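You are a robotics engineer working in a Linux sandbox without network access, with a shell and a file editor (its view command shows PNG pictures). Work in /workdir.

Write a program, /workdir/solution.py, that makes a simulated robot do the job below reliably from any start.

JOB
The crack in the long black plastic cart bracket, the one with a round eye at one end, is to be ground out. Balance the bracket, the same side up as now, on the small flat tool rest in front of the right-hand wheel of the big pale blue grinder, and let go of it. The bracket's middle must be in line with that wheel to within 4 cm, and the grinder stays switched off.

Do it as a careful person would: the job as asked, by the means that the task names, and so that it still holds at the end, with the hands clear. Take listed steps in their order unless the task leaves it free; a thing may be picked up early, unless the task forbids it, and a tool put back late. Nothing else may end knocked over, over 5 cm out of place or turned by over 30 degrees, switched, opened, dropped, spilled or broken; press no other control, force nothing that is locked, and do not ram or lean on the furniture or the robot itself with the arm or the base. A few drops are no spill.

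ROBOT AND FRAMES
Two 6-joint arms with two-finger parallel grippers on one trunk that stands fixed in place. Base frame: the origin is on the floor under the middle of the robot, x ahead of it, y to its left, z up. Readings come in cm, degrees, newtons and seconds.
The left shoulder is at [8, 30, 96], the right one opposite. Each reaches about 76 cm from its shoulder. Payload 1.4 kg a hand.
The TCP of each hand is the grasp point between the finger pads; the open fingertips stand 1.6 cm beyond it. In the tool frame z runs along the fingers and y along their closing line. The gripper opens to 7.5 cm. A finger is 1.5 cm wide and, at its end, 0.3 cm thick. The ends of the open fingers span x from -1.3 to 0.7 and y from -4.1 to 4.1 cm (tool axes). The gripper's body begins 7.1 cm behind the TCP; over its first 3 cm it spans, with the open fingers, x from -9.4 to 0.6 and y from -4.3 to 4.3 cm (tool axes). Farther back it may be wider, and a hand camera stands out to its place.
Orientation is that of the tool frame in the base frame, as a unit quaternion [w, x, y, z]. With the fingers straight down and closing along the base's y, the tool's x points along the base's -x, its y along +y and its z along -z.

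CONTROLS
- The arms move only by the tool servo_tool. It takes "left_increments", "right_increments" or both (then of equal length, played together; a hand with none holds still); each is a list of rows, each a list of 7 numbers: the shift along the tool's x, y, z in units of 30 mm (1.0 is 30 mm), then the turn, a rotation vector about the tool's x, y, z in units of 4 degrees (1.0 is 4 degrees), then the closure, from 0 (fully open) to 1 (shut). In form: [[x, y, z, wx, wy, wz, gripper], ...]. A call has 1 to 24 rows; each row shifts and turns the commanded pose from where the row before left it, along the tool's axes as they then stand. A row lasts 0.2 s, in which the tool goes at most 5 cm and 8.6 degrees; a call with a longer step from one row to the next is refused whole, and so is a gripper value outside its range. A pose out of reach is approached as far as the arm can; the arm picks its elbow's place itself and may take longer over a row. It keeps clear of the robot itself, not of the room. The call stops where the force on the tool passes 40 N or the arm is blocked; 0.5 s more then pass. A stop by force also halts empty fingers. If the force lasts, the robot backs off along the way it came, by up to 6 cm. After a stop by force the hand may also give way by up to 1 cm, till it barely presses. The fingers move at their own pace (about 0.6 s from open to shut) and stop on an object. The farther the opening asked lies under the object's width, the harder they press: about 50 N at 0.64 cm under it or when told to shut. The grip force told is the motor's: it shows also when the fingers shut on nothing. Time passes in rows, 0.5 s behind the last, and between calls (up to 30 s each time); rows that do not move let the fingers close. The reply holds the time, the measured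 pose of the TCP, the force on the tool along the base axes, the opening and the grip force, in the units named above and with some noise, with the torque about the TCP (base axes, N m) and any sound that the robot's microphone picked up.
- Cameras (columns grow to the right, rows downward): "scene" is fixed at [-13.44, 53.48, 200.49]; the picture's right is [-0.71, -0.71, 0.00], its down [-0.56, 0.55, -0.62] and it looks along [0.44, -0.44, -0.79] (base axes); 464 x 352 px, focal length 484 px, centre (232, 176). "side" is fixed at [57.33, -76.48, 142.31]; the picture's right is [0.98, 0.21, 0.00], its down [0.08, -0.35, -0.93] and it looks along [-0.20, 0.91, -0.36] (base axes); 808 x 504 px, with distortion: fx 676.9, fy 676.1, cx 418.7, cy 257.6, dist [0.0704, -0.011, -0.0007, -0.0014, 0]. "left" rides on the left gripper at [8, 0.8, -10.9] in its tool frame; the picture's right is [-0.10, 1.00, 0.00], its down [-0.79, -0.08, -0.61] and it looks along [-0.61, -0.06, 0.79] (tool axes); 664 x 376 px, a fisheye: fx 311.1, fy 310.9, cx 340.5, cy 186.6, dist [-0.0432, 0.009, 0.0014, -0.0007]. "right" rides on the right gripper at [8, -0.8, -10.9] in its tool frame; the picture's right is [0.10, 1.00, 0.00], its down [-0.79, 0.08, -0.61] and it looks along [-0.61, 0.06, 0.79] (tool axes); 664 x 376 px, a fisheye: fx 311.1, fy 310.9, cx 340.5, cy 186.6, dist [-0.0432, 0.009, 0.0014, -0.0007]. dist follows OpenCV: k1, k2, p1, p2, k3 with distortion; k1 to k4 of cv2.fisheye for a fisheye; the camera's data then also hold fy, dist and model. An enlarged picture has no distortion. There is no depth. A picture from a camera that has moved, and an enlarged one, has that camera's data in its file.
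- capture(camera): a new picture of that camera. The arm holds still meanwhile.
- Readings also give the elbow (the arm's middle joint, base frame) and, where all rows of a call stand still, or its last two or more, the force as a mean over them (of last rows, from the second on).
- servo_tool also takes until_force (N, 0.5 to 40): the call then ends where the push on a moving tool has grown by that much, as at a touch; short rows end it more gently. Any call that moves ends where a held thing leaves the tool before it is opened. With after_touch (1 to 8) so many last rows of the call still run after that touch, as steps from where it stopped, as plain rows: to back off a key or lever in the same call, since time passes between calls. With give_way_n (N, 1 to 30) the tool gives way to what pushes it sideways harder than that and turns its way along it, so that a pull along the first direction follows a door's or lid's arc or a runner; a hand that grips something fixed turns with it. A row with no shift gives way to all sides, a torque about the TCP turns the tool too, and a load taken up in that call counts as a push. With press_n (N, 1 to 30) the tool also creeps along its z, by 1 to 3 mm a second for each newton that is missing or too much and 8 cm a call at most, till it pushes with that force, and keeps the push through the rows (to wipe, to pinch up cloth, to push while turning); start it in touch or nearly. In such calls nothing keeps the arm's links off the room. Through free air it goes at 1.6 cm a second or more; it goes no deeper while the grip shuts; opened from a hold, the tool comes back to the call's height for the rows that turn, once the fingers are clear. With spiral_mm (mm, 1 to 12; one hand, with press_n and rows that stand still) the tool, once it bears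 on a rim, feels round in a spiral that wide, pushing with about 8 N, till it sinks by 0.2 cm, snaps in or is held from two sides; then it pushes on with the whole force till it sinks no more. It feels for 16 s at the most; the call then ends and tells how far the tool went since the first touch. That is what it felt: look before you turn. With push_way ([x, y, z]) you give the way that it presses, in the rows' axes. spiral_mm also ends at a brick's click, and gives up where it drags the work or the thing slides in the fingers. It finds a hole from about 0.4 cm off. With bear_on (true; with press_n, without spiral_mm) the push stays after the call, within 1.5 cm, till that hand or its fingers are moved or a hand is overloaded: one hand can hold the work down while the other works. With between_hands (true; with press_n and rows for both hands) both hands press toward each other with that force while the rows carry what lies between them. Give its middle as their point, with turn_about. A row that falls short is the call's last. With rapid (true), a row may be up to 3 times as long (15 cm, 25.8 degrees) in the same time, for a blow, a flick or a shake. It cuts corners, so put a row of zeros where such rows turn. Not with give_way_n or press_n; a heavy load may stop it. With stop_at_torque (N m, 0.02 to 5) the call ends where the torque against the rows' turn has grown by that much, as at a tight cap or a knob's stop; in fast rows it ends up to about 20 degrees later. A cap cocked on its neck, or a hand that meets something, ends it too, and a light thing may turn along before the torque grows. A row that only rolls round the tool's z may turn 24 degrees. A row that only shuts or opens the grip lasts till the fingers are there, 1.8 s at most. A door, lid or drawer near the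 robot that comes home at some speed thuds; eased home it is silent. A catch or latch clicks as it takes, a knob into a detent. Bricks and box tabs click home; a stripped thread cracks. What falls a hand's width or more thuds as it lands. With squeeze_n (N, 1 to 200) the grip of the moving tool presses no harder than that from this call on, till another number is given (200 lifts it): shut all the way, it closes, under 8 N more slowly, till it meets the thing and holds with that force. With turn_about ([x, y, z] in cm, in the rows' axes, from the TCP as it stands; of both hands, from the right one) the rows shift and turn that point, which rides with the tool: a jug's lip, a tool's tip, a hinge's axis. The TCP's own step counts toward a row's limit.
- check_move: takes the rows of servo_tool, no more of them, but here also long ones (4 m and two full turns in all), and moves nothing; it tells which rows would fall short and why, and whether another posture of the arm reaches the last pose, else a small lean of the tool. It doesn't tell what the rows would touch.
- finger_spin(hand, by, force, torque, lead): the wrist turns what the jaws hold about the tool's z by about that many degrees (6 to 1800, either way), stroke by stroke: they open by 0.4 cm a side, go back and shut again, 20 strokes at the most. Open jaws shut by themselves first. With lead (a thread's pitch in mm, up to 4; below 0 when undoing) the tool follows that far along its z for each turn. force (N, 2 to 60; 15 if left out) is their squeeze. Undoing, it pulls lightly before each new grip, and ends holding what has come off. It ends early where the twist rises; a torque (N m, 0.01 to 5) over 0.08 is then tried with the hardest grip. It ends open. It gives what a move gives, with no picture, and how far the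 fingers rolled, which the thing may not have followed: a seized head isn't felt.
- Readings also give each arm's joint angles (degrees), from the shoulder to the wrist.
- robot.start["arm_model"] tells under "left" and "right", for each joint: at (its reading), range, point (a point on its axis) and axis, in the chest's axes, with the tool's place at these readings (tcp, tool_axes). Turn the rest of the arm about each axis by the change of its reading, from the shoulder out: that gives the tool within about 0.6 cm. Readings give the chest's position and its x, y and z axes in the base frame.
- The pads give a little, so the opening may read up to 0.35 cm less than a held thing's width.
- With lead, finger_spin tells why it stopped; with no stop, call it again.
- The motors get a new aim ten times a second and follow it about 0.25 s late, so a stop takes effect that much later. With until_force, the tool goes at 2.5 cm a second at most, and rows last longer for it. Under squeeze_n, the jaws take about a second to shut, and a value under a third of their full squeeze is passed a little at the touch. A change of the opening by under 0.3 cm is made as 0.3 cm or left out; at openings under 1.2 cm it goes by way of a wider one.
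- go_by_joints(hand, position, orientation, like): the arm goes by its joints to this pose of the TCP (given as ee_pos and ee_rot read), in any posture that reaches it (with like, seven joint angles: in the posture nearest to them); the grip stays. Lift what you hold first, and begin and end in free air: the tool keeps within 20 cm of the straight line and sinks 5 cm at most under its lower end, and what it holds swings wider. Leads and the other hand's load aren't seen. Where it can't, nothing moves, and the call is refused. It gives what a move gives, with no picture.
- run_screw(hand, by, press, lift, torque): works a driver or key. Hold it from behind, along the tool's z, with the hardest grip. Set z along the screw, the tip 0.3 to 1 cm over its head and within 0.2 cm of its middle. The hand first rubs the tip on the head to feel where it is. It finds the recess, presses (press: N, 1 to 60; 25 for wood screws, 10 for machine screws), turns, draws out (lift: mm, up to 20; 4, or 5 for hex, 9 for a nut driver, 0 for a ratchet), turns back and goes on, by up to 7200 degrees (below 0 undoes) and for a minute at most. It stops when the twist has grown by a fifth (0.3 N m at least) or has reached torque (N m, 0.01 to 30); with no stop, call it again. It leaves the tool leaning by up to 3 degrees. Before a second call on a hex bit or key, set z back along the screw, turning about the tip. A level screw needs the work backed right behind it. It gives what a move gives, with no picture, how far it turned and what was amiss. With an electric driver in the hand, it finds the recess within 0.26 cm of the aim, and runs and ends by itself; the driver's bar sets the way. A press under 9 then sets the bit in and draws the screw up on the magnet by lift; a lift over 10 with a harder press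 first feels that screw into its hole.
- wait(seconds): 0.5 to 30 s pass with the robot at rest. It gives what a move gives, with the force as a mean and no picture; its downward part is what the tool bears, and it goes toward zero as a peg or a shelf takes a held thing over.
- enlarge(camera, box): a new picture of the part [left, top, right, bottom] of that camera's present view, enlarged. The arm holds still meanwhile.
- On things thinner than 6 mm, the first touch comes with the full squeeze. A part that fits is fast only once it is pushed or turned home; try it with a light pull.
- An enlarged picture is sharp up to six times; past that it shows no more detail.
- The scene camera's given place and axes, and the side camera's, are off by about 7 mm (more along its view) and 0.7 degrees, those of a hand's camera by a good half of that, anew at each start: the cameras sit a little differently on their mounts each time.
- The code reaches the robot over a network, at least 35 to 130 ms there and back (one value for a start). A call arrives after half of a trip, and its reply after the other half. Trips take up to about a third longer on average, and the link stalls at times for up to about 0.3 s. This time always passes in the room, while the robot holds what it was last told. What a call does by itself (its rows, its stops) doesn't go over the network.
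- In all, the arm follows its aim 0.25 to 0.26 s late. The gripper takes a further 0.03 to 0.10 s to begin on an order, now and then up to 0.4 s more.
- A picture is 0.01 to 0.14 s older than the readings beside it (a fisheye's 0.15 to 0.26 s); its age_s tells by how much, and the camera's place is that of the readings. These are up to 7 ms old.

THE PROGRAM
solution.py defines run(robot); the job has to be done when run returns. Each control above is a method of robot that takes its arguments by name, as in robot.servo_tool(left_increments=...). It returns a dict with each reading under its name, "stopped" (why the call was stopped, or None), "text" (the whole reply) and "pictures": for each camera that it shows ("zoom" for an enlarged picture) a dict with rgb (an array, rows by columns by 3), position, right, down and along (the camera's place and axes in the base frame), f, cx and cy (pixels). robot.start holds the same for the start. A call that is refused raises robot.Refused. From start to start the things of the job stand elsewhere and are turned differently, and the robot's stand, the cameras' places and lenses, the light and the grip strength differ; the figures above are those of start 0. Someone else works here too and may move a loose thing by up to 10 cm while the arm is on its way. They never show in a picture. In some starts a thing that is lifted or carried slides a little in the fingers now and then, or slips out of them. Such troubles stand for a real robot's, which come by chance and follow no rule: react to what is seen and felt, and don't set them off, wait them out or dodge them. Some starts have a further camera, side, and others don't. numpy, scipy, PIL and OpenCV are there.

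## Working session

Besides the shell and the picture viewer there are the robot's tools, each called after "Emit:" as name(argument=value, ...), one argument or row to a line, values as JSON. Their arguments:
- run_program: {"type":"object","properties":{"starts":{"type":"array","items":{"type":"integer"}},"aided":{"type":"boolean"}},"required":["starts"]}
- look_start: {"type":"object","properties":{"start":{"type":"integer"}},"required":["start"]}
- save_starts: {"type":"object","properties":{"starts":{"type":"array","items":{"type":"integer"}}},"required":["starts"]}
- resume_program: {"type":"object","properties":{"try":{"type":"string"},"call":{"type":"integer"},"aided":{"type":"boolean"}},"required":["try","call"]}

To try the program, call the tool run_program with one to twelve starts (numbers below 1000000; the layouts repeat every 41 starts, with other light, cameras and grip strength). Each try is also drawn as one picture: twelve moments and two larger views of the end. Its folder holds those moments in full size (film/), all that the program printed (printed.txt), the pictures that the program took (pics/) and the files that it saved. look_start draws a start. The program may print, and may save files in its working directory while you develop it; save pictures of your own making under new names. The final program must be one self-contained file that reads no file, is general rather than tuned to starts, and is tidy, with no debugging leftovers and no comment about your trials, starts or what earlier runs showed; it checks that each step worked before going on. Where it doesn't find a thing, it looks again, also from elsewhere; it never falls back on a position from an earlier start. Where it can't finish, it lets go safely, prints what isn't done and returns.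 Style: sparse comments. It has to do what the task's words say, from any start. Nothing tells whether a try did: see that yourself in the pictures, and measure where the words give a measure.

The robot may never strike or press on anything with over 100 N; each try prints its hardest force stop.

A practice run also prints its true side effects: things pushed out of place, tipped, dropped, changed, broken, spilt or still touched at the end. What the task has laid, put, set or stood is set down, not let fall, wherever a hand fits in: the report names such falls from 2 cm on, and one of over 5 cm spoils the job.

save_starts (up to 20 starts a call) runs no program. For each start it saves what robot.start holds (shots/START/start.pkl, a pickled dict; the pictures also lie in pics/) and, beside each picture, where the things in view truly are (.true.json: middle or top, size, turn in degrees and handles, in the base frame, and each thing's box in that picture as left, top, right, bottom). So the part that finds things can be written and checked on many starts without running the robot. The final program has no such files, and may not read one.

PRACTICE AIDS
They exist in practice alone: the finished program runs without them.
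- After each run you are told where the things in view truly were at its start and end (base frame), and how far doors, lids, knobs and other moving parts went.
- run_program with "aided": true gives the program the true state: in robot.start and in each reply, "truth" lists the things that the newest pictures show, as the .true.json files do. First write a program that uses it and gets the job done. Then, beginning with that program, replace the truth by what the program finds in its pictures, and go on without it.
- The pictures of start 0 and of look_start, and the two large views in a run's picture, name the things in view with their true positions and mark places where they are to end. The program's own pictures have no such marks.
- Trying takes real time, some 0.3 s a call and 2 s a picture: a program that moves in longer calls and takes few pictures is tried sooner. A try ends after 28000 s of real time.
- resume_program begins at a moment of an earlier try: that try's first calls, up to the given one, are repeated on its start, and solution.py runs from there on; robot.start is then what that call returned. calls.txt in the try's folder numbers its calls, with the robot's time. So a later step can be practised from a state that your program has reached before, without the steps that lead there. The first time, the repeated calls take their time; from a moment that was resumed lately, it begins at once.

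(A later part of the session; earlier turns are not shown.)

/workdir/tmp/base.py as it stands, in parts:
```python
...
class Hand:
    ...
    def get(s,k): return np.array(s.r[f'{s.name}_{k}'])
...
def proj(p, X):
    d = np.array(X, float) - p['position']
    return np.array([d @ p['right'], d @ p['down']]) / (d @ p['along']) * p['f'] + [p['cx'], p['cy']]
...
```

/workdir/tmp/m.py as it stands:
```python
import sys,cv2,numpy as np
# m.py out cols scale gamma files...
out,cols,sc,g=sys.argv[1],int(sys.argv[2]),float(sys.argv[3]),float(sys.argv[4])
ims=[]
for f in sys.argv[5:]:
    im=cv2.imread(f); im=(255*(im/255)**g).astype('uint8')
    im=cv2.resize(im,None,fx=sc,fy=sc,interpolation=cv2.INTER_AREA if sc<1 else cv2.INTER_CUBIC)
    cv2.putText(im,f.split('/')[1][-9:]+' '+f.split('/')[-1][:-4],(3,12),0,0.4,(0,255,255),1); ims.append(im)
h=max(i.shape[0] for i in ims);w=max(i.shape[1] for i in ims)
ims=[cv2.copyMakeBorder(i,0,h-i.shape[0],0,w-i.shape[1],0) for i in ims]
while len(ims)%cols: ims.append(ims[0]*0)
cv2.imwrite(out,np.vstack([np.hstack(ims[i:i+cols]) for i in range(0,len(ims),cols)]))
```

Emit:
run_program(
  starts=[0,4],
  aided=true,
)

```text
start 0: the program ran to its end; ended at 26 s after 28 calls; force stops 0; side effects: none; picture: runs/007_start0/film.png
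truly, at the start (base frame, cm): cracked cart bracket middle [54.6, 5.8, 91.9], turned -83.0 degrees; drill bit middle [54.8, -28.1, 90.2], turned 6.0 degrees; drill bit middle [55.0, -28.7, 90.2], turned 6.0 degrees; drill bit middle [55.1, -29.4, 90.2], turned 6.0 degrees; drill bit middle [55.2, -30.0, 90.2], turned 6.0 degrees; drill bit middle [55.3, -30.7, 90.2], turned 6.0 degrees; drill bit middle [55.4, -31.4, 90.2], turned 6.0 degrees; drill bit middle [55.6, -32.0, 90.2], turned 6.0 degrees; plastic offcut middle [61.0, -31.9, 90.2], turned -122.0 degrees; backing pad middle [58.5, -12.1, 91.2], turned -90.0 degrees; hex nut middle [66.1, -30.2, 90.9], turned 17.0 degrees; shallow tin middle [67.0, -29.4, 91.5], turned -90.0 degrees; tap wrench middle [63.7, -43.8, 91.9], turned -60.0 degrees; big grinder switch middle [57.3, 12.5, 94.2], turned to -25.0 degrees (shut -25.0, open 25.0); brass cap middle [72.4, -23.9, 90.4], turned -90.0 degrees; gusset plate middle [70.5, -14.0, 90.1], turned -50.0 degrees
truly, at the end (base frame, cm): cracked cart bracket middle [54.6, 5.8, 91.9], turned -83.0 degrees; drill bit middle [54.8, -28.1, 90.2], turned 6.0 degrees; drill bit middle [55.0, -28.7, 90.2], turned 6.0 degrees; drill bit middle [55.1, -29.4, 90.2], turned 6.0 degrees; drill bit middle [55.2, -30.0, 90.2], turned 6.0 degrees; drill bit middle [55.3, -30.7, 90.2], turned 6.0 degrees; drill bit middle [55.4, -31.4, 90.2], turned 6.0 degrees; drill bit middle [55.6, -32.0, 90.2], turned 6.0 degrees; plastic offcut middle [61.0, -31.9, 90.2], turned -122.0 degrees; thread die middle [59.4, -43.5, 90.4], turned -90.0 degrees; big grinder right eye shield middle [66.1, -8.0, 119.9], turned to 160.0 degrees (shut -48.0, open 160.0); backing pad middle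 [58.5, -12.1, 91.2], turned -90.0 degrees; hex nut middle [66.1, -30.2, 90.9], turned 17.0 degrees; coarse grinding wheel middle [67.0, -8.0, 106.2], turned to 0.0 degrees (shut 0.0, open 360.0); shallow tin middle [67.0, -29.4, 91.5], turned -90.0 degrees; tap wrench middle [63.7, -43.8, 91.9], turned -60.0 degrees
truly, parts that move: big grinder switch turns from -25 (shut) to 25 (open) degrees: -25 at the start, -25 to -25 on the way, -25 at the end; big grinder left eye shield turns from -48 (shut) to 160 (open) degrees: -48 at the start, -48 to -48 on the way, -48 at the end; coarse grinding wheel turns from 0 (shut) to 360 (open) degrees: 0 at the start, 0 to 0 on the way, 0 at the end; fine grinding wheel turns from 0 (shut) to 360 (open) degrees: 0 at the start, 0 to 0 on the way, 0 at the end; big grinder right eye shield turns from -48 (shut) to 160 (open) degrees: 160 at the start, 160 to 160 on the way, 160 at the end
left to [ 27  30 100] err [ 0.   -0.03 -0.18] [ 0.02  0.08 -0.11] F [-0.6 -0.2 -1.9] q [  0.2 -22.3   0.  118.2  64.3  90.1   0. ] []
left to [ 34.  22. 108.] err [-0.29  0.23 -0.06] [-0.02  0.95 -0.26] F [-2.6  2.4 -3.3] q [ 21.8 -22.4   0.  107.6  52.8 104.7  15.8] []
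left to [ 38.    13.44 108.  ] err [0.13 0.13 0.18] [ 0.06 -0.28  0.15] F [-2.8  3.1 -2. ] q [ 35.1  -5.3   0.   94.3  51.6 114.3  26.5] []
left to [ 44.    13.44 101.  ] err [ 0.22 -0.25  0.67] [-0.28 -1.16  0.38] F [-0.6 -1.2  1.5] q [ 29.9   3.4   0.  101.5  33.  111.3  22.2] []
left to [ 42.    13.44 101.  ] err [ 0.24 -0.09 -0.65] [ 0.06  0.99 -0.1 ] F [ 3.1 -1.5  1.5] q [ 35.6  -9.    0.  128.2   1.8 121.6  17.3] []
left to [46.   13.44 98.  ] err [-0.51  0.18 -0.03] [ 0.16  0.07 -0.04] F [-3.2  1.1 -0.1] q [ 32.   -1.6   0.  128.2  -7.8 118.8  14.6] []
left to [49.   13.44 97.  ] err [ 0.07 -0.04  0.2 ] [ 0.19 -0.19  0.12] F [-4.3  1.  -0.1] q [ 29.2   5.9   0.  122.7 -10.8 116.5  13.1] []
left to [ 44.    13.44 110.  ] err [ 0.47  0.06 -0.53] [ 0.25  0.07 -0.39] F [ 0.5  0.8 -2. ] q [ 33.1  -7.5   0.  106.8  19.8 119.4  15.1] []
left to [ 44.  -1. 112.] err [-0.36  0.13  0.76] [-0.57 -0.5   0.04] F [-1.1  5.  -2.7] q [ 51.6  15.    0.   73.8  37.2 135.3  28. ] []
left to [ 50.  -1. 110.] err [-0.31  0.01 -0.1 ] [0.23 0.16 0.28] F [-3.3  3.2 -2.7] q [ 45.5  24.    0.   68.3  31.8 130.5  23.4] []
left to [ 42.  -1. 114.] err [0.62 0.1  0.45] [-0.1  -0.41  0.21] F [-1.4  2.7 -1.5] q [ 49.3  35.3   0.   27.   79.5 125.9  36.8] []

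start 4: the program ran to its end; ended at 31 s after 28 calls; force stops 0; side effects: none; picture: runs/007_start4/film.png
truly, at the start (base frame, cm): cracked cart bracket middle [58.8, 12.6, 91.9], turned 92.0 degrees; drill bit middle [59.8, -28.1, 90.2], turned 6.0 degrees; drill bit middle [60.0, -28.7, 90.2], turned 6.0 degrees; drill bit middle [60.1, -29.4, 90.2], turned 6.0 degrees; drill bit middle [60.2, -30.0, 90.2], turned 6.0 degrees; drill bit middle [60.3, -30.7, 90.2], turned 6.0 degrees; drill bit middle [60.4, -31.4, 90.2], turned 6.0 degrees; drill bit middle [60.6, -32.0, 90.2], turned 6.0 degrees; plastic offcut middle [66.0, -31.9, 90.2], turned -122.0 degrees; thread die middle [64.4, -43.5, 90.4], turned -90.0 degrees; big grinder switch middle [62.3, 12.5, 94.2], turned to -25.0 degrees (shut -25.0, open 25.0); backing pad middle [63.5, -12.1, 91.2], turned -90.0 degrees; hex nut middle [71.1, -30.2, 90.9], turned 17.0 degrees; tap wrench middle [68.7, -43.8, 91.9], turned -60.0 degrees; shallow tin middle [72.0, -29.4, 91.5], turned -90.0 degrees; big grinder left eye shield middle [61.3, 37.0, 114.5], turned to -48.0 degrees (shut -48.0, open 160.0)
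truly, at the end (base frame, cm): cracked cart bracket middle [58.8, 12.6, 91.9], turned 92.0 degrees; big grinder right eye shield middle [71.1, -8.0, 119.9], turned to 160.0 degrees (shut -48.0, open 160.0); coarse grinding wheel middle [72.0, -8.0, 106.2], turned to 0.0 degrees (shut 0.0, open 360.0); backing pad middle [63.5, -12.1, 91.2], turned -90.0 degrees; big grinder switch middle [62.3, 12.5, 94.2], turned to -25.0 degrees (shut -25.0, open 25.0); drill bit middle [59.8, -28.1, 90.2], turned 6.0 degrees; drill bit middle [60.0, -28.7, 90.2], turned 6.0 degrees; drill bit middle [60.1, -29.4, 90.2], turned 6.0 degrees; drill bit middle [60.2, -30.0, 90.2], turned 6.0 degrees; drill bit middle [60.3, -30.7, 90.2], turned 6.0 degrees; drill bit middle [60.4, -31.4, 90.2], turned 6.0 degrees; drill bit middle [60.6, -32.0, 90.2], turned 6.0 degrees; plastic offcut middle [66.0, -31.9, 90.2], turned -122.0 degrees; big grinder left eye shield middle [61.3, 37.0, 114.5], turned to -48.0 degrees (shut -48.0, open 160.0); hex nut middle [71.1, -30.2, 90.9], turned 17.0 degrees; gusset plate middle [75.5, -14.0, 90.1], turned -50.0 degrees
truly, parts that move: big grinder switch turns from -25 (shut) to 25 (open) degrees: -25 at the start, -25 to -25 on the way, -25 at the end; big grinder left eye shield turns from -48 (shut) to 160 (open) degrees: -48 at the start, -48 to -48 on the way, -48 at the end; fine grinding wheel turns from 0 (shut) to 360 (open) degrees: 0 at the start, 0 to 0 on the way, 0 at the end; small grinding wheel turns from 0 (shut) to 360 (open) degrees: 0 at the start, 0 to 0 on the way, 0 at the end; small grinder switch turns from -25 (shut) to 25 (open) degrees: -25 at the start, -25 to -25 on the way, -25 at the end; coarse grinding wheel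 turns from 0 (shut) to 360 (open) degrees: 0 at the start, 0 to 0 on the way, 0 at the end; big grinder right eye shield turns from -48 (shut) to 160 (open) degrees: 160 at the start, 160 to 160 on the way, 160 at the end; small grinder right eye shield turns from -48 (shut) to 160 (open) degrees: 160 at the start, 160 to 160 on the way, 160 at the end
right to [ 27 -30 100] err [ 0.39 -0.07  0.12] [ 0.07 -0.28  0.25] F [ 1.2 -0.2  0.1] q [ -0.1 -21.8   0.  117.2  64.2  89.9  -0.3] []
right to [ 39. -22. 108.] err [-0.46 -0.14 -0.4 ] [0.06 0.95 0.15] F [-2.7 -1.8 -3.1] q [ 18.  -13.2   0.  102.3  48.2 102.4  13.1] []
right to [ 43.    4.9 108. ] err [0.27 0.13 0.43] [ 0.13 -0.54 -0.32] F [-2.7 -4.8 -3.7] q [ 50.9  45.1   0.   22.7  79.5 123.8  41.1] []
right to [ 49.    4.9 101. ] err [0.04 0.17 0.37] [ 0.39 -0.8  -0.34] F [-1.4 -0.6  0.8] q [ 45.7  44.3   0.   42.7  57.2 120.8  36. ] []
right to [ 47.    4.9 101. ] err [ 0.19 -0.04 -1.2 ] [-0.73  1.4   0.08] F [3.6 3.2 1.6] q [ 51.1  27.6   0.   84.6  16.3 134.4  28.3] []
right to [51.   4.9 98. ] err [-0.55 -0.26  0.8 ] [-0.22 -0.66  0.13] F [-4.4 -5.  -0.9] q [ 48.1  31.1   0.   83.6   9.3 132.7  24.4] []
right to [54.   4.9 97. ] err [0.13 0.11 0.18] [ 0.47 -0.41 -0.11] F [-4.  -4.9 -0.5] q [ 45.1  38.2   0.   76.1   8.6 130.   23.2] []
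right to [ 49.    4.9 110. ] err [ 0.29 -0.02 -1.07] [-0.85  0.99  0.27] F [ 0.5 -2.1 -1.4] q [ 49.1  31.6   0.   58.1  37.  132.9  26. ] []
right to [ 49. -15. 112.] err [-0.04  0.09  0.3 ] [-0.11  0.16 -0.47] F [2.7 2.8 2.2] q [ 27.1   0.2   0.   93.6  24.1 114.8  12.4] []
right to [ 55. -15. 110.] err [-0.35 -0.12  0.42] [ 0.7  -0.6   0.18] F [-2.3 -1.2 -0.9] q [ 22.6   9.9   0.   88.1  18.1 110.1  10.4] []
right to [ 47. -15. 114.] err [ 0.3  -0.28  0.09] [-0.11 -0.41 -0.3 ] F [-3.3 -3.2 -4.1] q [ 25.3   9.8   0.   67.9  54.9 109.5  16.9] []
```

```bash
cd /workdir; python3 tmp/m.py tmp/a.png 3 0.95 0.6 $(ls runs/007_start0/pics/*_left.png | tail -n +2); ls runs/007_start0/ runs/007_start0/pics/*zoom.png; python3 tmp/m.py tmp/b.png 4 1 0.6 runs/007_start{0,4}/pics/*zoom.png
```

```text
runs/007_start0/pics/016_zoom.png
runs/007_start0/pics/021_zoom.png

runs/007_start0/:
calls.txt
film
film.png
log.pkl
pics
printed.txt
solution.py
```

View /workdir/tmp/a.png

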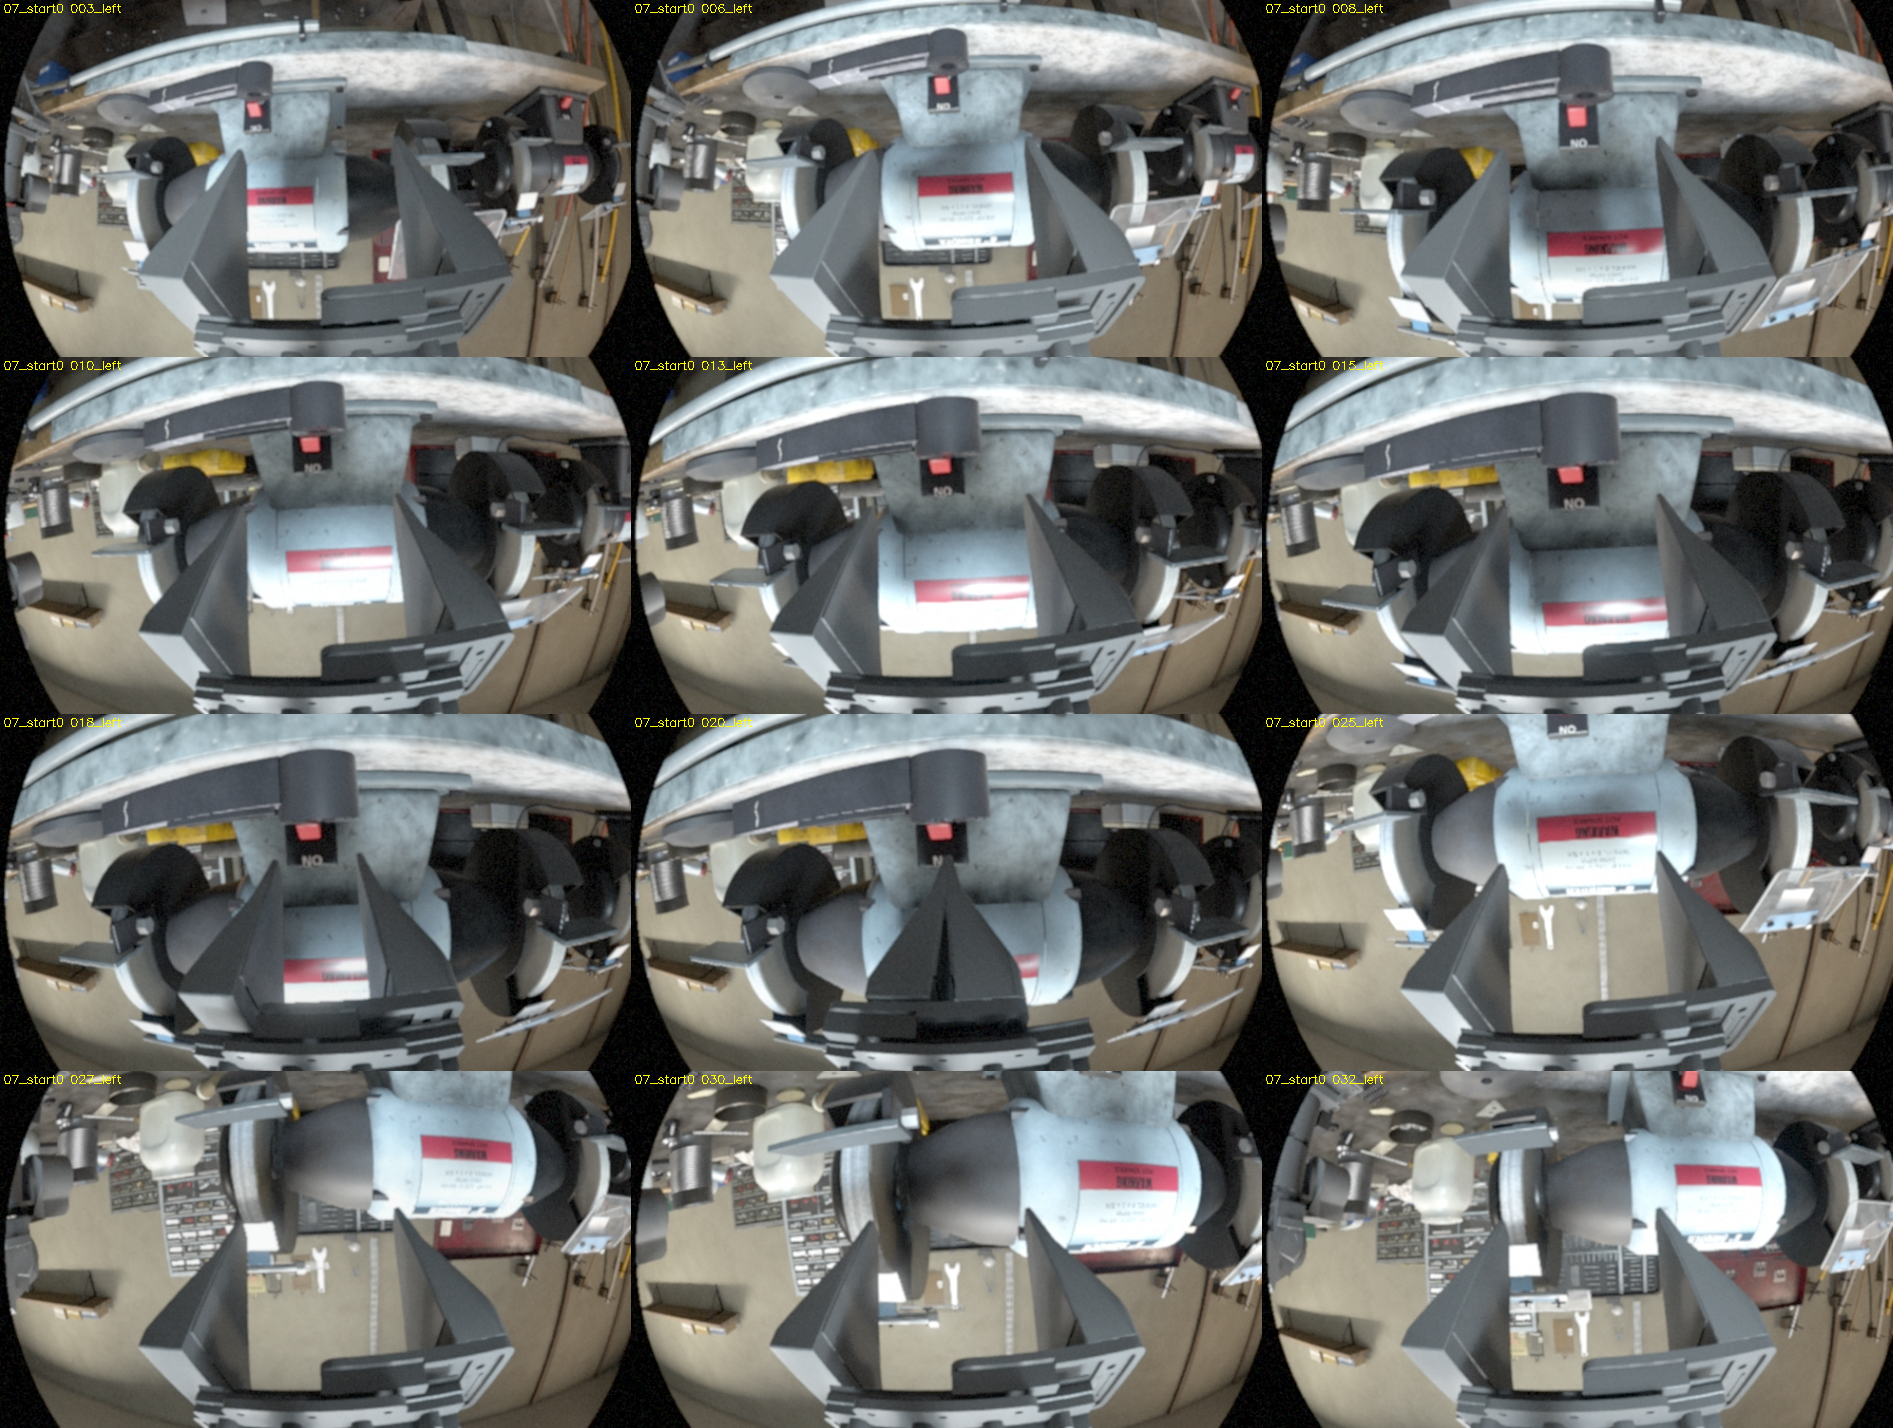

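View /workdir/tmp/b.png

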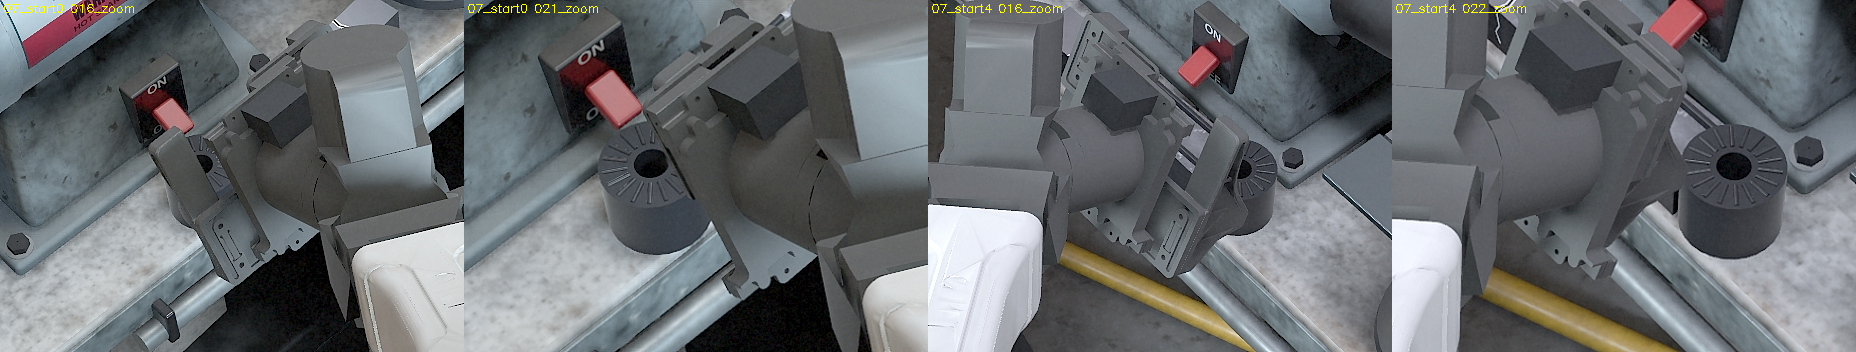

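```bash
cd /workdir; cat > tmp/vis.py <<'E'
import cv2
import numpy as np
from scipy.spatial import ConvexHull
from scipy.spatial.transform import Rotation as Rot


def pose(R=np.eye(3), t=(0, 0, 0)):
    T = np.eye(4)
    T[:3, :3], T[:3, 3] = R, t
    return T


def nudge(x):
    """Pose from a shift (cm) and a rotation vector (degrees)."""
    return pose(Rot.from_rotvec(x[3:6], degrees=True).as_matrix(), x[:3])


def flat(x, y, yaw):
    return nudge([x, y, 0, 0, 0, yaw])


def apply(T, P):
    return P @ np.swapaxes(T[..., :3, :3], -1, -2) + T[..., None, :3, 3]


def unit(v):
    return v / np.maximum(np.linalg.norm(v, axis=-1, keepdims=True), 1e-9)


inv = np.linalg.inv


class Shape:
    """Edge samples to look for, and convex solids that hide them."""

    def __init__(self):
        self.edges, self.solids, self.rods = [], [], []

    def line(self, a, b, n, tag=None):
        a, b = np.array(a, float), np.array(b, float)
        s = (np.arange(n)[:, None] + 0.5) / n
        self.edges.append((a + s * (b - a), np.tile(unit(b - a), (n, 1)), tag))

    def arc(self, centre, u, v, r, a0, a1, n, tag=None):
        a = np.radians(a0 + (a1 - a0) * (np.arange(n)[:, None] + 0.5) / n)
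        u, v = np.array(u, float), np.array(v, float)
        self.edges.append((centre + r * (np.cos(a) * u + np.sin(a) * v), np.cos(a) * v - np.sin(a) * u, tag))

    def solid(self, corners):
        self.solids.append(np.unique(ConvexHull(corners).equations.round(5), axis=0))

    def block(self, xs, ys, zs, T=np.eye(4)):
        self.solid(apply(T, np.array([[x, y, z] for x in xs for y in ys for z in zs], float)))

    def drum(self, a, b, r, r2=None):
        a, b = np.array(a, float), np.array(b, float)
        u = np.array([1., 0, 0]); v = np.cross(unit(b - a), u)
        ang = np.arange(24)[:, None] * np.pi / 12
        ring = np.cos(ang) * u + np.sin(ang) * v
        self.solid(np.r_[a + r * ring, b + (r2 or r) * ring])

    def rod(self, a, b, r, n, tag=None):
        self.rods.append((np.array(a, float), np.array(b, float), r, n, tag))

    def samples(self, eye):
        out = list(self.edges)
        for a, b, r, n, tag in self.rods:
            w = unit(b - a)
            d = eye - a - w * ((eye - a) @ w)
            c = min(r / np.linalg.norm(d), 1.0)
            s = (np.arange(n)[:, None] + 0.5) / n
            for side in (1, -1):
                out.append((a + s * (b - a) + r * (c * unit(d) + side * np.sqrt(1 - c * c) * np.cross(w, unit(d))), np.tile(w * side, (n, 1)), tag))
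        return np.vstack([e[0] for e in out]), np.vstack([e[1] for e in out]), np.concatenate([[e[2]] * len(e[0]) for e in out])

    def hides(self, eye, P, margin):
        hidden = np.zeros(len(P), bool)
        for E in self.solids:
            start = E[:, :3] @ eye + E[:, 3] - margin
            rate = (P - eye) @ E[:, :3].T
            rate[np.abs(rate) < 1e-9] = 1e-9
            t = -start / rate
            enter = np.where(rate < 0, t, 0).max(1).clip(0)
            leave = np.where(rate > 0, t, 1).min(1).clip(None, 1)
            hidden |= enter < leave
        return hidden


class View:
    def __init__(self, pic):
        self.pic = pic
        self.pose = pose(np.c_[pic['right'], pic['down'], pic['along']], pic['position'])
        rgb = pic['rgb'].astype(np.float32)
        self.img = np.log(cv2.GaussianBlur(rgb, (0, 0), 0.8) + 20)
        self.h, self.w = rgb.shape[:2]

    def pixels(self, X):
        p = self.pic
        x, y, z = X[..., 0], X[..., 1], X[..., 2]
        if p.get('model') == 'fisheye':
            r = np.maximum(np.hypot(x, y), 1e-9)
            a = np.arctan2(r, z)
            k = a * np.polyval(np.r_[p['dist'][::-1], 1], a * a) / r
        else:
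            k = 1 / np.maximum(z, 1e-3)
            if 'dist' in p:
                k = k * np.polyval([p['dist'][1], p['dist'][0], 1], np.minimum((x * x + y * y) * k * k, 2))
        return np.stack([x * k * p['f'] + p['cx'] - 0.5, y * k * p.get('fy', p['f']) + p['cy'] - 0.5], -1)

    def inside(self, uv, border=3):
        ok = (uv[..., 0] > border) & (uv[..., 0] < self.w - 1 - border) & (uv[..., 1] > border) & (uv[..., 1] < self.h - 1 - border)
        if self.pic.get('model') == 'fisheye':
            ok &= np.hypot(uv[..., 0] - self.pic['cx'], uv[..., 1] - self.pic['cy']) < 1.0 * self.pic['f']
        return ok

    def at(self, img, uv):
        uv = uv.astype(np.float32)
        return cv2.remap(img, uv[..., 0], uv[..., 1], cv2.INTER_LINEAR, borderMode=cv2.BORDER_REPLICATE)

    def visible(self, shapes, poses, i):
        P, T, tag = shapes[i].samples(inv(poses[i])[:3, 3])
        X = apply(poses[i], P)
        ok = self.inside(self.pixels(X))
        for j, (other, at) in enumerate(zip(shapes, poses)):
            back = inv(at)
            ok[ok] = ~other.hides(back[:3, 3], apply(back, X[ok]), -0.03 if j == i else 0.1)
        return P, T, tag, ok

    def profile(self, X, Xt, reach):
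        uv = self.pixels(X)
        along = unit(self.pixels(Xt) - uv)
        normal = along[:, ::-1] * [1, -1]
        s = np.arange(-reach - 1, reach + 1.1, 0.5)
        line = uv[:, None] + s[:, None] * normal[:, None]
        v = sum(self.at(self.img, line + k * along[:, None]) for k in (-2, -1, 0, 1, 2)) / 5
        return uv, normal, s[2:-2], (v[:, 4:] - v[:, :-4]) / 2
E
cat > tmp/mod.py <<'E'
from vis import *
D0=dict(bw=1.45,bh=2.7,b0=2.2,er=2.4,hole=0.75,rv=1.1,rw=0.15,rh=3.0,r1=11.0,crack=14.8,
 mr=8.2,ml=8.3,br=8.5,bl=10.5,ly0=-5.4,ly1=5.4,a0=-7.,a1=9.,a2=42.,a3=58.,a4=90.,a5=97.,
 px=-9.9,py=11.4,pz=1.0,qx0=-8.3,qy0=8.7,qx1=-6.,qy1=7.0,
 sx=-8.6,sw=1.6,sz0=2.4,sz1=7.0,pl=2.4,pw=0.7,pt=0.4,
 rx0=-14.7,rx1=-10.3,ry0=-27.,ry1=-18.,rz=13.3,rt=0.5,wr=10.1,ww=1.25,
 dx0=-9.4,dz0=22.9,dx1=-7.45,dz1=26.1,dw=2.3,ex=-15.7,ez=-3.,pipx=-18.,pipz=-3.,pipr=0.9,
 lx0=-14.7,lx1=-8.5,ly=14.,lyy=28.,lz=11.5)
X,Y,Z=np.eye(3)
def bracket(d):
    g=type('D',(),d); s=Shape()
    s.drum([0,0,0],[0,0,3.8],g.er); s.block([g.b0,17.8],[-g.bw,g.bw],[0,g.bh])
    s.rod([0,0,0],[0,0,3.8],g.er,8,'eye')
    s.arc(0*Z,X,Y,g.er,0,360,36,'eyebot'); s.arc(3.8*Z,X,Y,g.er,0,360,36,'eyetop'); s.arc(3.8*Z,X,Y,g.hole,0,360,12,'hole')
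    for v in (-1,1):
        for w in (0,g.bh): s.line([2.5,v*g.bw,w],[17.8,v*g.bw,w],25,'bar%d'%(w>0))
        s.line([17.8,v*g.bw,0],[17.8,v*g.bw,g.bh],5,'end')
        s.block([2.4,g.r1],[v*g.rv-g.rw,v*g.rv+g.rw],[g.bh,g.rh])
        for k in (-1,1): s.line([2.5,v*g.rv+k*g.rw,g.rh],[g.r1,v*g.rv+k*g.rw,g.rh],10,'rib')
    for w in (0,g.bh): s.line([17.8,-g.bw,w],[17.8,g.bw,w],5,'end')
    return s
def grinder(d):
    g=type('D',(),d); s=Shape(); A=16.2*Z
    s.drum(A-g.ml*Y,A+g.ml*Y,g.mr); s.rod(A-g.ml*Y,A+g.ml*Y,g.mr,12,'motor')
    for k in (-1,1):
        s.drum(A+k*g.ml*Y,A+k*g.bl*Y,g.br-.3); s.drum(A+k*g.bl*Y,A+k*20*Y,6.5,4)
        s.drum(A+(k*22.5-g.ww)*Y,A+(k*22.5+g.ww)*Y,g.wr)
        for j in (-1,1): s.arc(A+(k*22.5+j*g.ww)*Y,-X,Z,g.wr,-15,35,10,'wheel')
        s.arc(A+k*g.ml*Y,-X,Z,g.mr+.05,-50,110,16,'seam')
    on=lambda a,y:A+y*Y+g.mr*(np.sin(np.radians(a))*Z-np.cos(np.radians(a))*X)
    for i,a in enumerate((g.a0,g.a1,g.a2,g.a3,g.a4,g.a5)): s.line(on(a,g.ly0),on(a,g.ly1),12,'label%d'%i)
    for y in (g.ly0,g.ly1):
        for a,b in ((g.a0,g.a1),(g.a2,g.a3),(g.a4,g.a5)): s.arc(A+y*Y,-X,Z,g.mr,a,b,4,'labelside')
    s.block([g.px,-g.px],[-g.py,g.py],[0,g.pz])
    s.line([g.px,-g.py,0],[g.px,g.py,0],24,'plate0'); s.line([g.px,-g.py,g.pz],[g.px,g.py,g.pz],24,'plate1')
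    s.solid([[i*x,j*y,z] for i in(-1,1) for j in(-1,1) for x,y,z in((g.qx0,g.qy0,g.pz),(g.qx1,g.qy1,10))])
    s.line([g.qx0,-g.qy0,g.pz],[g.qx0,g.qy0,g.pz],16,'ped0')
    for k in (-1,1):
        s.line([g.px,k*g.py,0],[0,k*g.py,0],8,'plate0s')
        s.line([g.qx0,k*g.qy0,g.pz],[g.qx1,k*g.qy1,10],10,'ped')
        s.line([g.sx,-2+k*g.sw,g.sz0],[g.sx,-2+k*g.sw,g.sz1],6,'sw')
    for z in (g.sz0,g.sz1): s.line([g.sx,-2-g.sw,z],[g.sx,-2+g.sw,z],5,'sw')
    s.block([g.sx,-6],[-2-g.sw,-2+g.sw],[g.sz0,g.sz1])
    T=nudge([-8.6,-2,4.7,0,-25,0]); s.block([-g.pl,0],[-g.pw,g.pw],[-g.pt,g.pt],T)
    f=lambda *p:apply(T,np.array([p],float))[0]
    for k in (-1,1):
        s.line(f(-g.pl,k*g.pw,g.pt),f(-.6,k*g.pw,g.pt),4,'paddle'); s.line(f(-g.pl,-g.pw,k*g.pt),f(-g.pl,g.pw,k*g.pt),3,'paddle')
    for (x0,x1,y0,y1,z,tag) in((g.rx0,g.rx1,g.ry0,g.ry1,g.rz,'rest'),(g.lx0,g.lx1,g.ly,g.lyy,g.lz,'lrest')):
        s.block([x0,x1],[y0,y1],[z-g.rt,z])
        for zz in (z,z-g.rt):
            for x in (x0,x1): s.line([x,y0,zz],[x,y1,zz],12,tag)
            for y in (y0,y1): s.line([x0,y,zz],[x1,y,zz],6,tag)
    c=[[g.dx0,-22.5-g.dw,g.dz0],[g.dx0,-22.5+g.dw,g.dz0],[g.dx1,-22.5+g.dw,g.dz1],[g.dx1,-22.5-g.dw,g.dz1]]
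    for i in range(4): s.line(c[i],c[i-1],6,'defl')
    s.block([g.ex,40],[-60,60],[g.ez,0])
    s.line([g.ex,-25,0],[g.ex,25,0],30,'bench0'); s.line([g.ex,-25,g.ez],[g.ex,25,g.ez],30,'bench1')
    s.rod([g.pipx,-25,g.pipz],[g.pipx,5,g.pipz],g.pipr,15,'pipe')
    return s
def draw(v,shapes,poses,sc=1,gam=0.6,flip=False):
    im=(255*(v.pic['rgb'][...,::-1]/255)**gam).astype('uint8'); im=cv2.resize(im,None,fx=sc,fy=sc,interpolation=cv2.INTER_CUBIC)
    for i in range(len(shapes)):
        if not shapes[i].edges: continue
        P,T,tag,ok=v.visible(shapes,poses,i)
        for u in v.pixels(apply(poses[i],P[ok])): cv2.circle(im,tuple(np.round(((u+.5)*sc-.5)*16).astype(int)),16,[(0,255,0),(0,255,255),(255,0,255)][i%3],-1,cv2.LINE_AA,4)
    return im[::-1,::-1].copy() if flip else im
def tile(ims,cols,out):
    h=max(i.shape[0] for i in ims);w=max(i.shape[1] for i in ims)
    ims=[cv2.copyMakeBorder(i,0,h-i.shape[0],0,w-i.shape[1],0) for i in ims]
    while len(ims)%cols: ims.append(ims[0]*0)
    cv2.imwrite(out,np.vstack([np.hstack(ims[i:i+cols]) for i in range(0,len(ims),cols)]))
import json
def load(f):
    p=json.load(open(f+'.json')); p['rgb']=cv2.imread(f+'.png')[...,::-1].copy(); return p
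def truthposes(st):
    import glob
    T={}
    for f in glob.glob(f'/workdir/shots/{st%41}/pics/*.true.json')+glob.glob(f'/workdir/shots/{st%41+41}/pics/*.true.json'):
        for t in json.load(open(f))['things']: T[t['name']]=t
    off = np.array(T['backing pad']['centre']) - [58.5, -12.1, 91.2] if 'backing pad' in T else np.array(T['big grinder switch']['pivot'])-[58.4,12.5,94.7]
    G=pose(t=off+[67,14.5,90]); b=T['cracked cart bracket']
    return G,inv(G)@nudge([*b['centre'][:2],90,0,0,b['yaw']])@pose(t=[-7.7,0,0])
E
cat > tmp/o1.py <<'E'
from mod import *
CORR={(0,0):[-0.08,1.02,0.45,0.05,-0.17,-0.36],(0,1):[0.22,0.25,-0.08,0.06,0.81,-0.32],(1,0):[-0.19,0.,0.19,0.17,-0.86,0.42],(1,1):[0.58,-0.14,-0.15,-0.14,0.95,-0.3],(4,0):[-0.22,-0.02,-0.13,0,0.09,0.54],(4,1):[-0.26,-0.01,-0.11,-0.25,0.18,-0.28],(9,0):[0,0.56,0.13,0.26,-0.12,0.4],(9,1):[-0.16,0.1,-0.29,0.07,-0.32,-0.38]}
def corr(T,x): return pose(nudge(x)[:3,:3]@T[:3,:3],T[:3,3]+x[:3])
if __name__=='__main__':
  sh=[grinder(D0),bracket(D0)];ims=[]
  for st,n in((0,3),(1,3),(4,3),(0,1),(1,1),(9,5)):
    v=View(load(f'../runs/006_start{st}/pics/{n:03d}_zoom')); G,B=truthposes(st)
    C=inv(corr(v.pose,np.array(CORR[st,n>7])))@G
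    ims.append(draw(v,sh,[C,C@B],1.4))
  tile(ims,3,'a.png')
E
cd tmp; python3 o1.py
```

```text
(no output)
```

View /workdir/tmp/a.png

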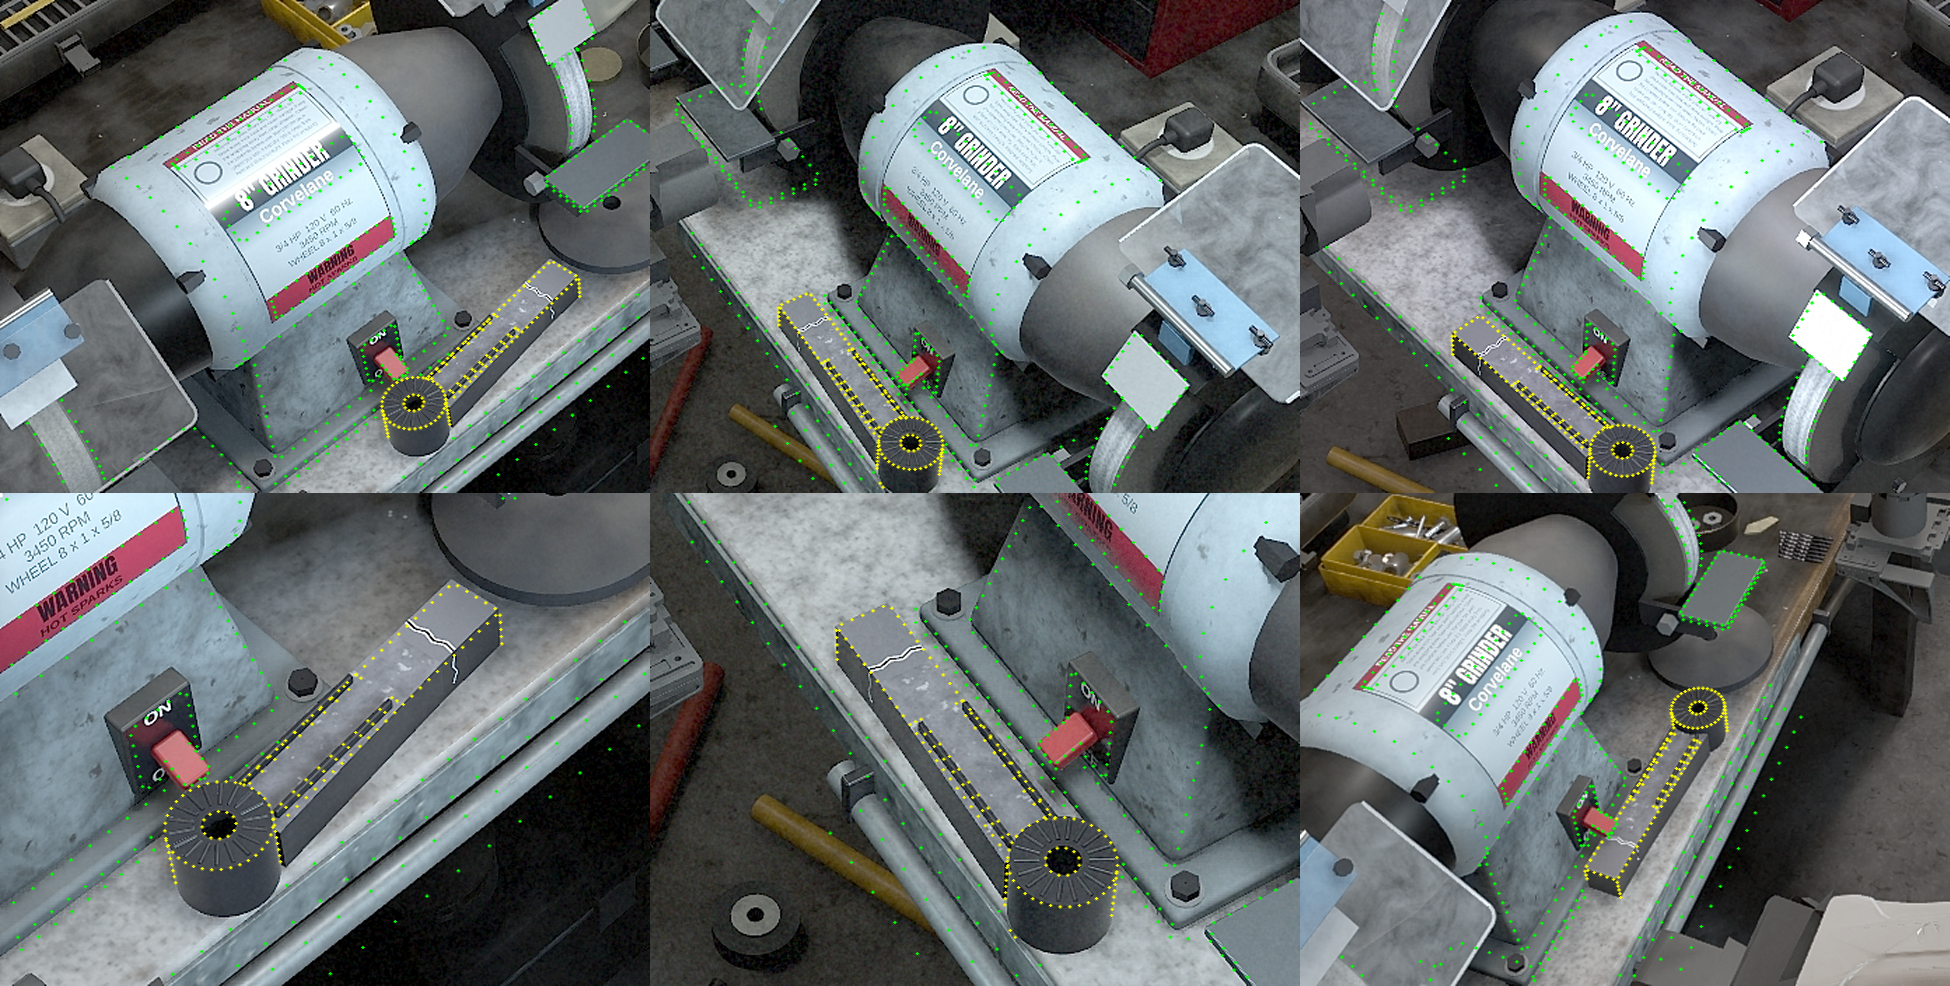

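```bash
cd /workdir/tmp; cat >> vis.py <<'E'

    def edges_near(self, X, Xt, reach):
        """The strongest picture edges across each sample: offsets in pixels and weights."""
        uv, normal, s, g = self.profile(X, Xt, reach)
        m = np.sqrt((g * g).mean(-1))
        a, b, c = m[:, :-2], m[:, 1:-1], m[:, 2:]
        peak = np.where((b > a) & (b >= c), b, 0)
        where = s[1:-1] + 0.25 * (a - c) / np.minimum(a - 2 * b + c, -1e-9) * (peak > 0)
        best = np.argsort(-peak, 1)[:, :5]
        peak, where = np.take_along_axis(peak, best, 1), np.take_along_axis(where, best, 1)
        return uv, normal, where, peak ** 2 / (peak ** 2 + 0.05 ** 2)


def fit(view, shapes, place, x, sigma, spreads=(5, 3, 2, 1.2, 1)):
    """Fit the parameters x of place(x), the shapes' poses in the camera frame, to the picture's edges."""
    x, sigma = np.array(x, float), np.array(sigma, float)
    for spread in spreads:
        poses = place(x)
        seen = [view.visible(shapes, poses, i) if s.edges else None for i, s in enumerate(shapes)]
        used = [i for i, s in enumerate(seen) if s is not None]

        def points(x, ahead=0.0):
            poses = place(x)
            return np.vstack([apply(poses[i], (seen[i][0] + ahead * seen[i][1])[seen[i][3]]) for i in used])

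        X = points(x)
        if len(X) < 10:
            return x, np.zeros(len(shapes))
        uv, normal, where, strength = view.edges_near(X, points(x, 0.05), int(2.5 * spread + 1))
        across = lambda x: ((view.pixels(points(x)) - uv) * normal).sum(1)
        J = np.stack([across(x + 0.01 * e) / 0.01 for e in np.eye(len(x))], 1)
        x0 = x
        for _ in range(6):
            r = where - (J @ (x - x0))[:, None]
            w = strength * np.exp(-0.5 * (r / spread) ** 2)
            w /= w.sum(1, keepdims=True) + 0.15
            H = J.T @ (J * w.sum(1)[:, None]) / spread ** 2 + np.diag(sigma ** -2)
            x = x + np.linalg.solve(H, J.T @ (w * r).sum(1) / spread ** 2 - x / sigma ** 2)
    owner = np.concatenate([np.full(seen[i][3].sum(), i) for i in used])
    return x, np.array([w[owner == i].sum() / max((owner == i).sum(), 15) for i in range(len(shapes))])
E
python3 - <<'E'
import re
s=open('mod.py').read()
s=s.replace("a2=42.,a3=58.,a4=90.,a5=97.","a2=51.,a3=68.,a4=102.,a5=108.").replace("qy0=8.7","qy0=9.0").replace("ex=-15.7,ez=-3.,pipx=-18.,pipz=-3.,pipr=0.9","ex=-15.3,ez=-3.,pipx=-17.,pipz=-2.4,pipr=0.8").replace("lx0=-14.7,lx1=-8.5,ly=14.,lyy=28.,lz=11.5","lx0=-14.7,lx1=-10.3,ly=18.,lyy=28.,lz=13.3")
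s=s.replace("s.block([g.ex,40],[-60,60],[g.ez,0])","s.block([g.ex,40],[-60,60],[g.ez,-0.15])").replace("sx=-8.6,sw=1.6,sz0=2.4,sz1=7.0","sx=-8.8,sw=1.7,sz0=2.2,sz1=7.3")
open('mod.py','w').write(s)
E
cat > o2.py <<'E'
from o1 import *
import pickle
np.set_printoptions(precision=2,suppress=True,linewidth=200)
def camfit(v,G,B,sh,x=None,spreads=(12,8,5,3,2,1.2)):
    place=lambda x:(lambda C:[C,C@B])(inv(corr(v.pose,x))@G)
    x,q=fit(v,sh,place,np.zeros(6) if x is None else x,[1,1,1,4,4,4],spreads)
    return x,q,place(x)
if __name__=='__main__':
  sh=[grinder(D0),bracket(D0)];ims=[]
  for st in (0,4):
    L=pickle.load(open(f'../runs/007_start{st}/log.pkl','rb')); G,B=truthposes(st)
    for i,l in enumerate(L):
        if l['cam']=='scene': continue
        v=View(l['pic']); x,q,P=camfit(v,G,B,sh); print(st,i,x,q)
        if i in (1,4,11): ims.append(draw(v,sh,P,1,flip=True))
  tile(ims,3,'a.png')
E
python3 o2.py
```

```text
0 0 [ 1.19  0.95  0.74 -1.4   2.17 -0.08] [0.57 0.76]
0 1 [ 0.33  0.36  0.28 -1.58  1.58  1.2 ] [0.6  0.78]
0 2 [ 0.36  0.26 -1.25 -1.34 -1.49  0.67] [0.58 0.7 ]
0 3 [ 0.32  0.34 -0.31 -1.97  0.75  0.39] [0.59 0.76]
0 4 [ 0.44  0.03 -0.46 -1.85  0.48  0.39] [0.56 0.74]
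0 5 [ 0.57  0.04 -0.66 -1.85 -0.22  0.24] [0.6  0.72]
0 7 [ 0.48 -0.   -0.56 -1.87  0.11  0.3 ] [0.55 0.72]
0 8 [ 0.65  0.24 -0.47 -1.61  0.23 -0.31] [0.51 0.72]
0 10 [ 0.24 -0.22  0.01 -1.88  1.45  0.97] [0.69 0.45]
0 11 [ 0.65  1.12  0.3  -1.37  2.02 -1.5 ] [0.69 0.  ]
0 12 [ 0.29  0.44  0.04 -1.32  1.74 -0.89] [0.69 0.  ]
0 13 [ 0.68 -0.1   0.14 -1.04  1.66  1.68] [0.62 0.  ]
4 0 [ 2.11  0.95 -1.95 -0.92 -0.03  0.17] [0.65 0.58]
4 1 [ 1.48 -4.42  1.54  3.21  5.76  4.11] [0.44 0.61]
4 2 [ 1.12 -0.66 -1.87 -1.44 -0.67  0.93] [0.56 0.53]
4 3 [ 0.32 -0.54 -0.86 -2.51  1.3  -0.48] [0.54 0.78]
4 4 [ 0.08 -0.35 -0.85 -2.3   1.4  -0.35] [0.54 0.74]
4 5 [ 0.17 -0.27 -1.   -2.24  1.21 -0.44] [0.54 0.76]
4 7 [ 0.11 -0.33 -0.78 -2.26  1.88 -0.34] [0.56 0.75]
4 8 [ 0.23 -0.38 -1.04 -2.27  1.05 -0.33] [0.58 0.76]
4 10 [ 0.5   1.28  0.01 -1.54  3.07 -3.66] [0.58 0.35]
4 11 [-0.09  0.56 -0.56 -1.09  2.39 -1.5 ] [0.73 0.79]
4 12 [-0.14  0.39 -0.55 -0.73  2.63 -1.38] [0.7  0.75]
4 13 [ 0.02 -0.04 -0.37 -1.25  2.22 -1.  ] [0.66 0.78]
```

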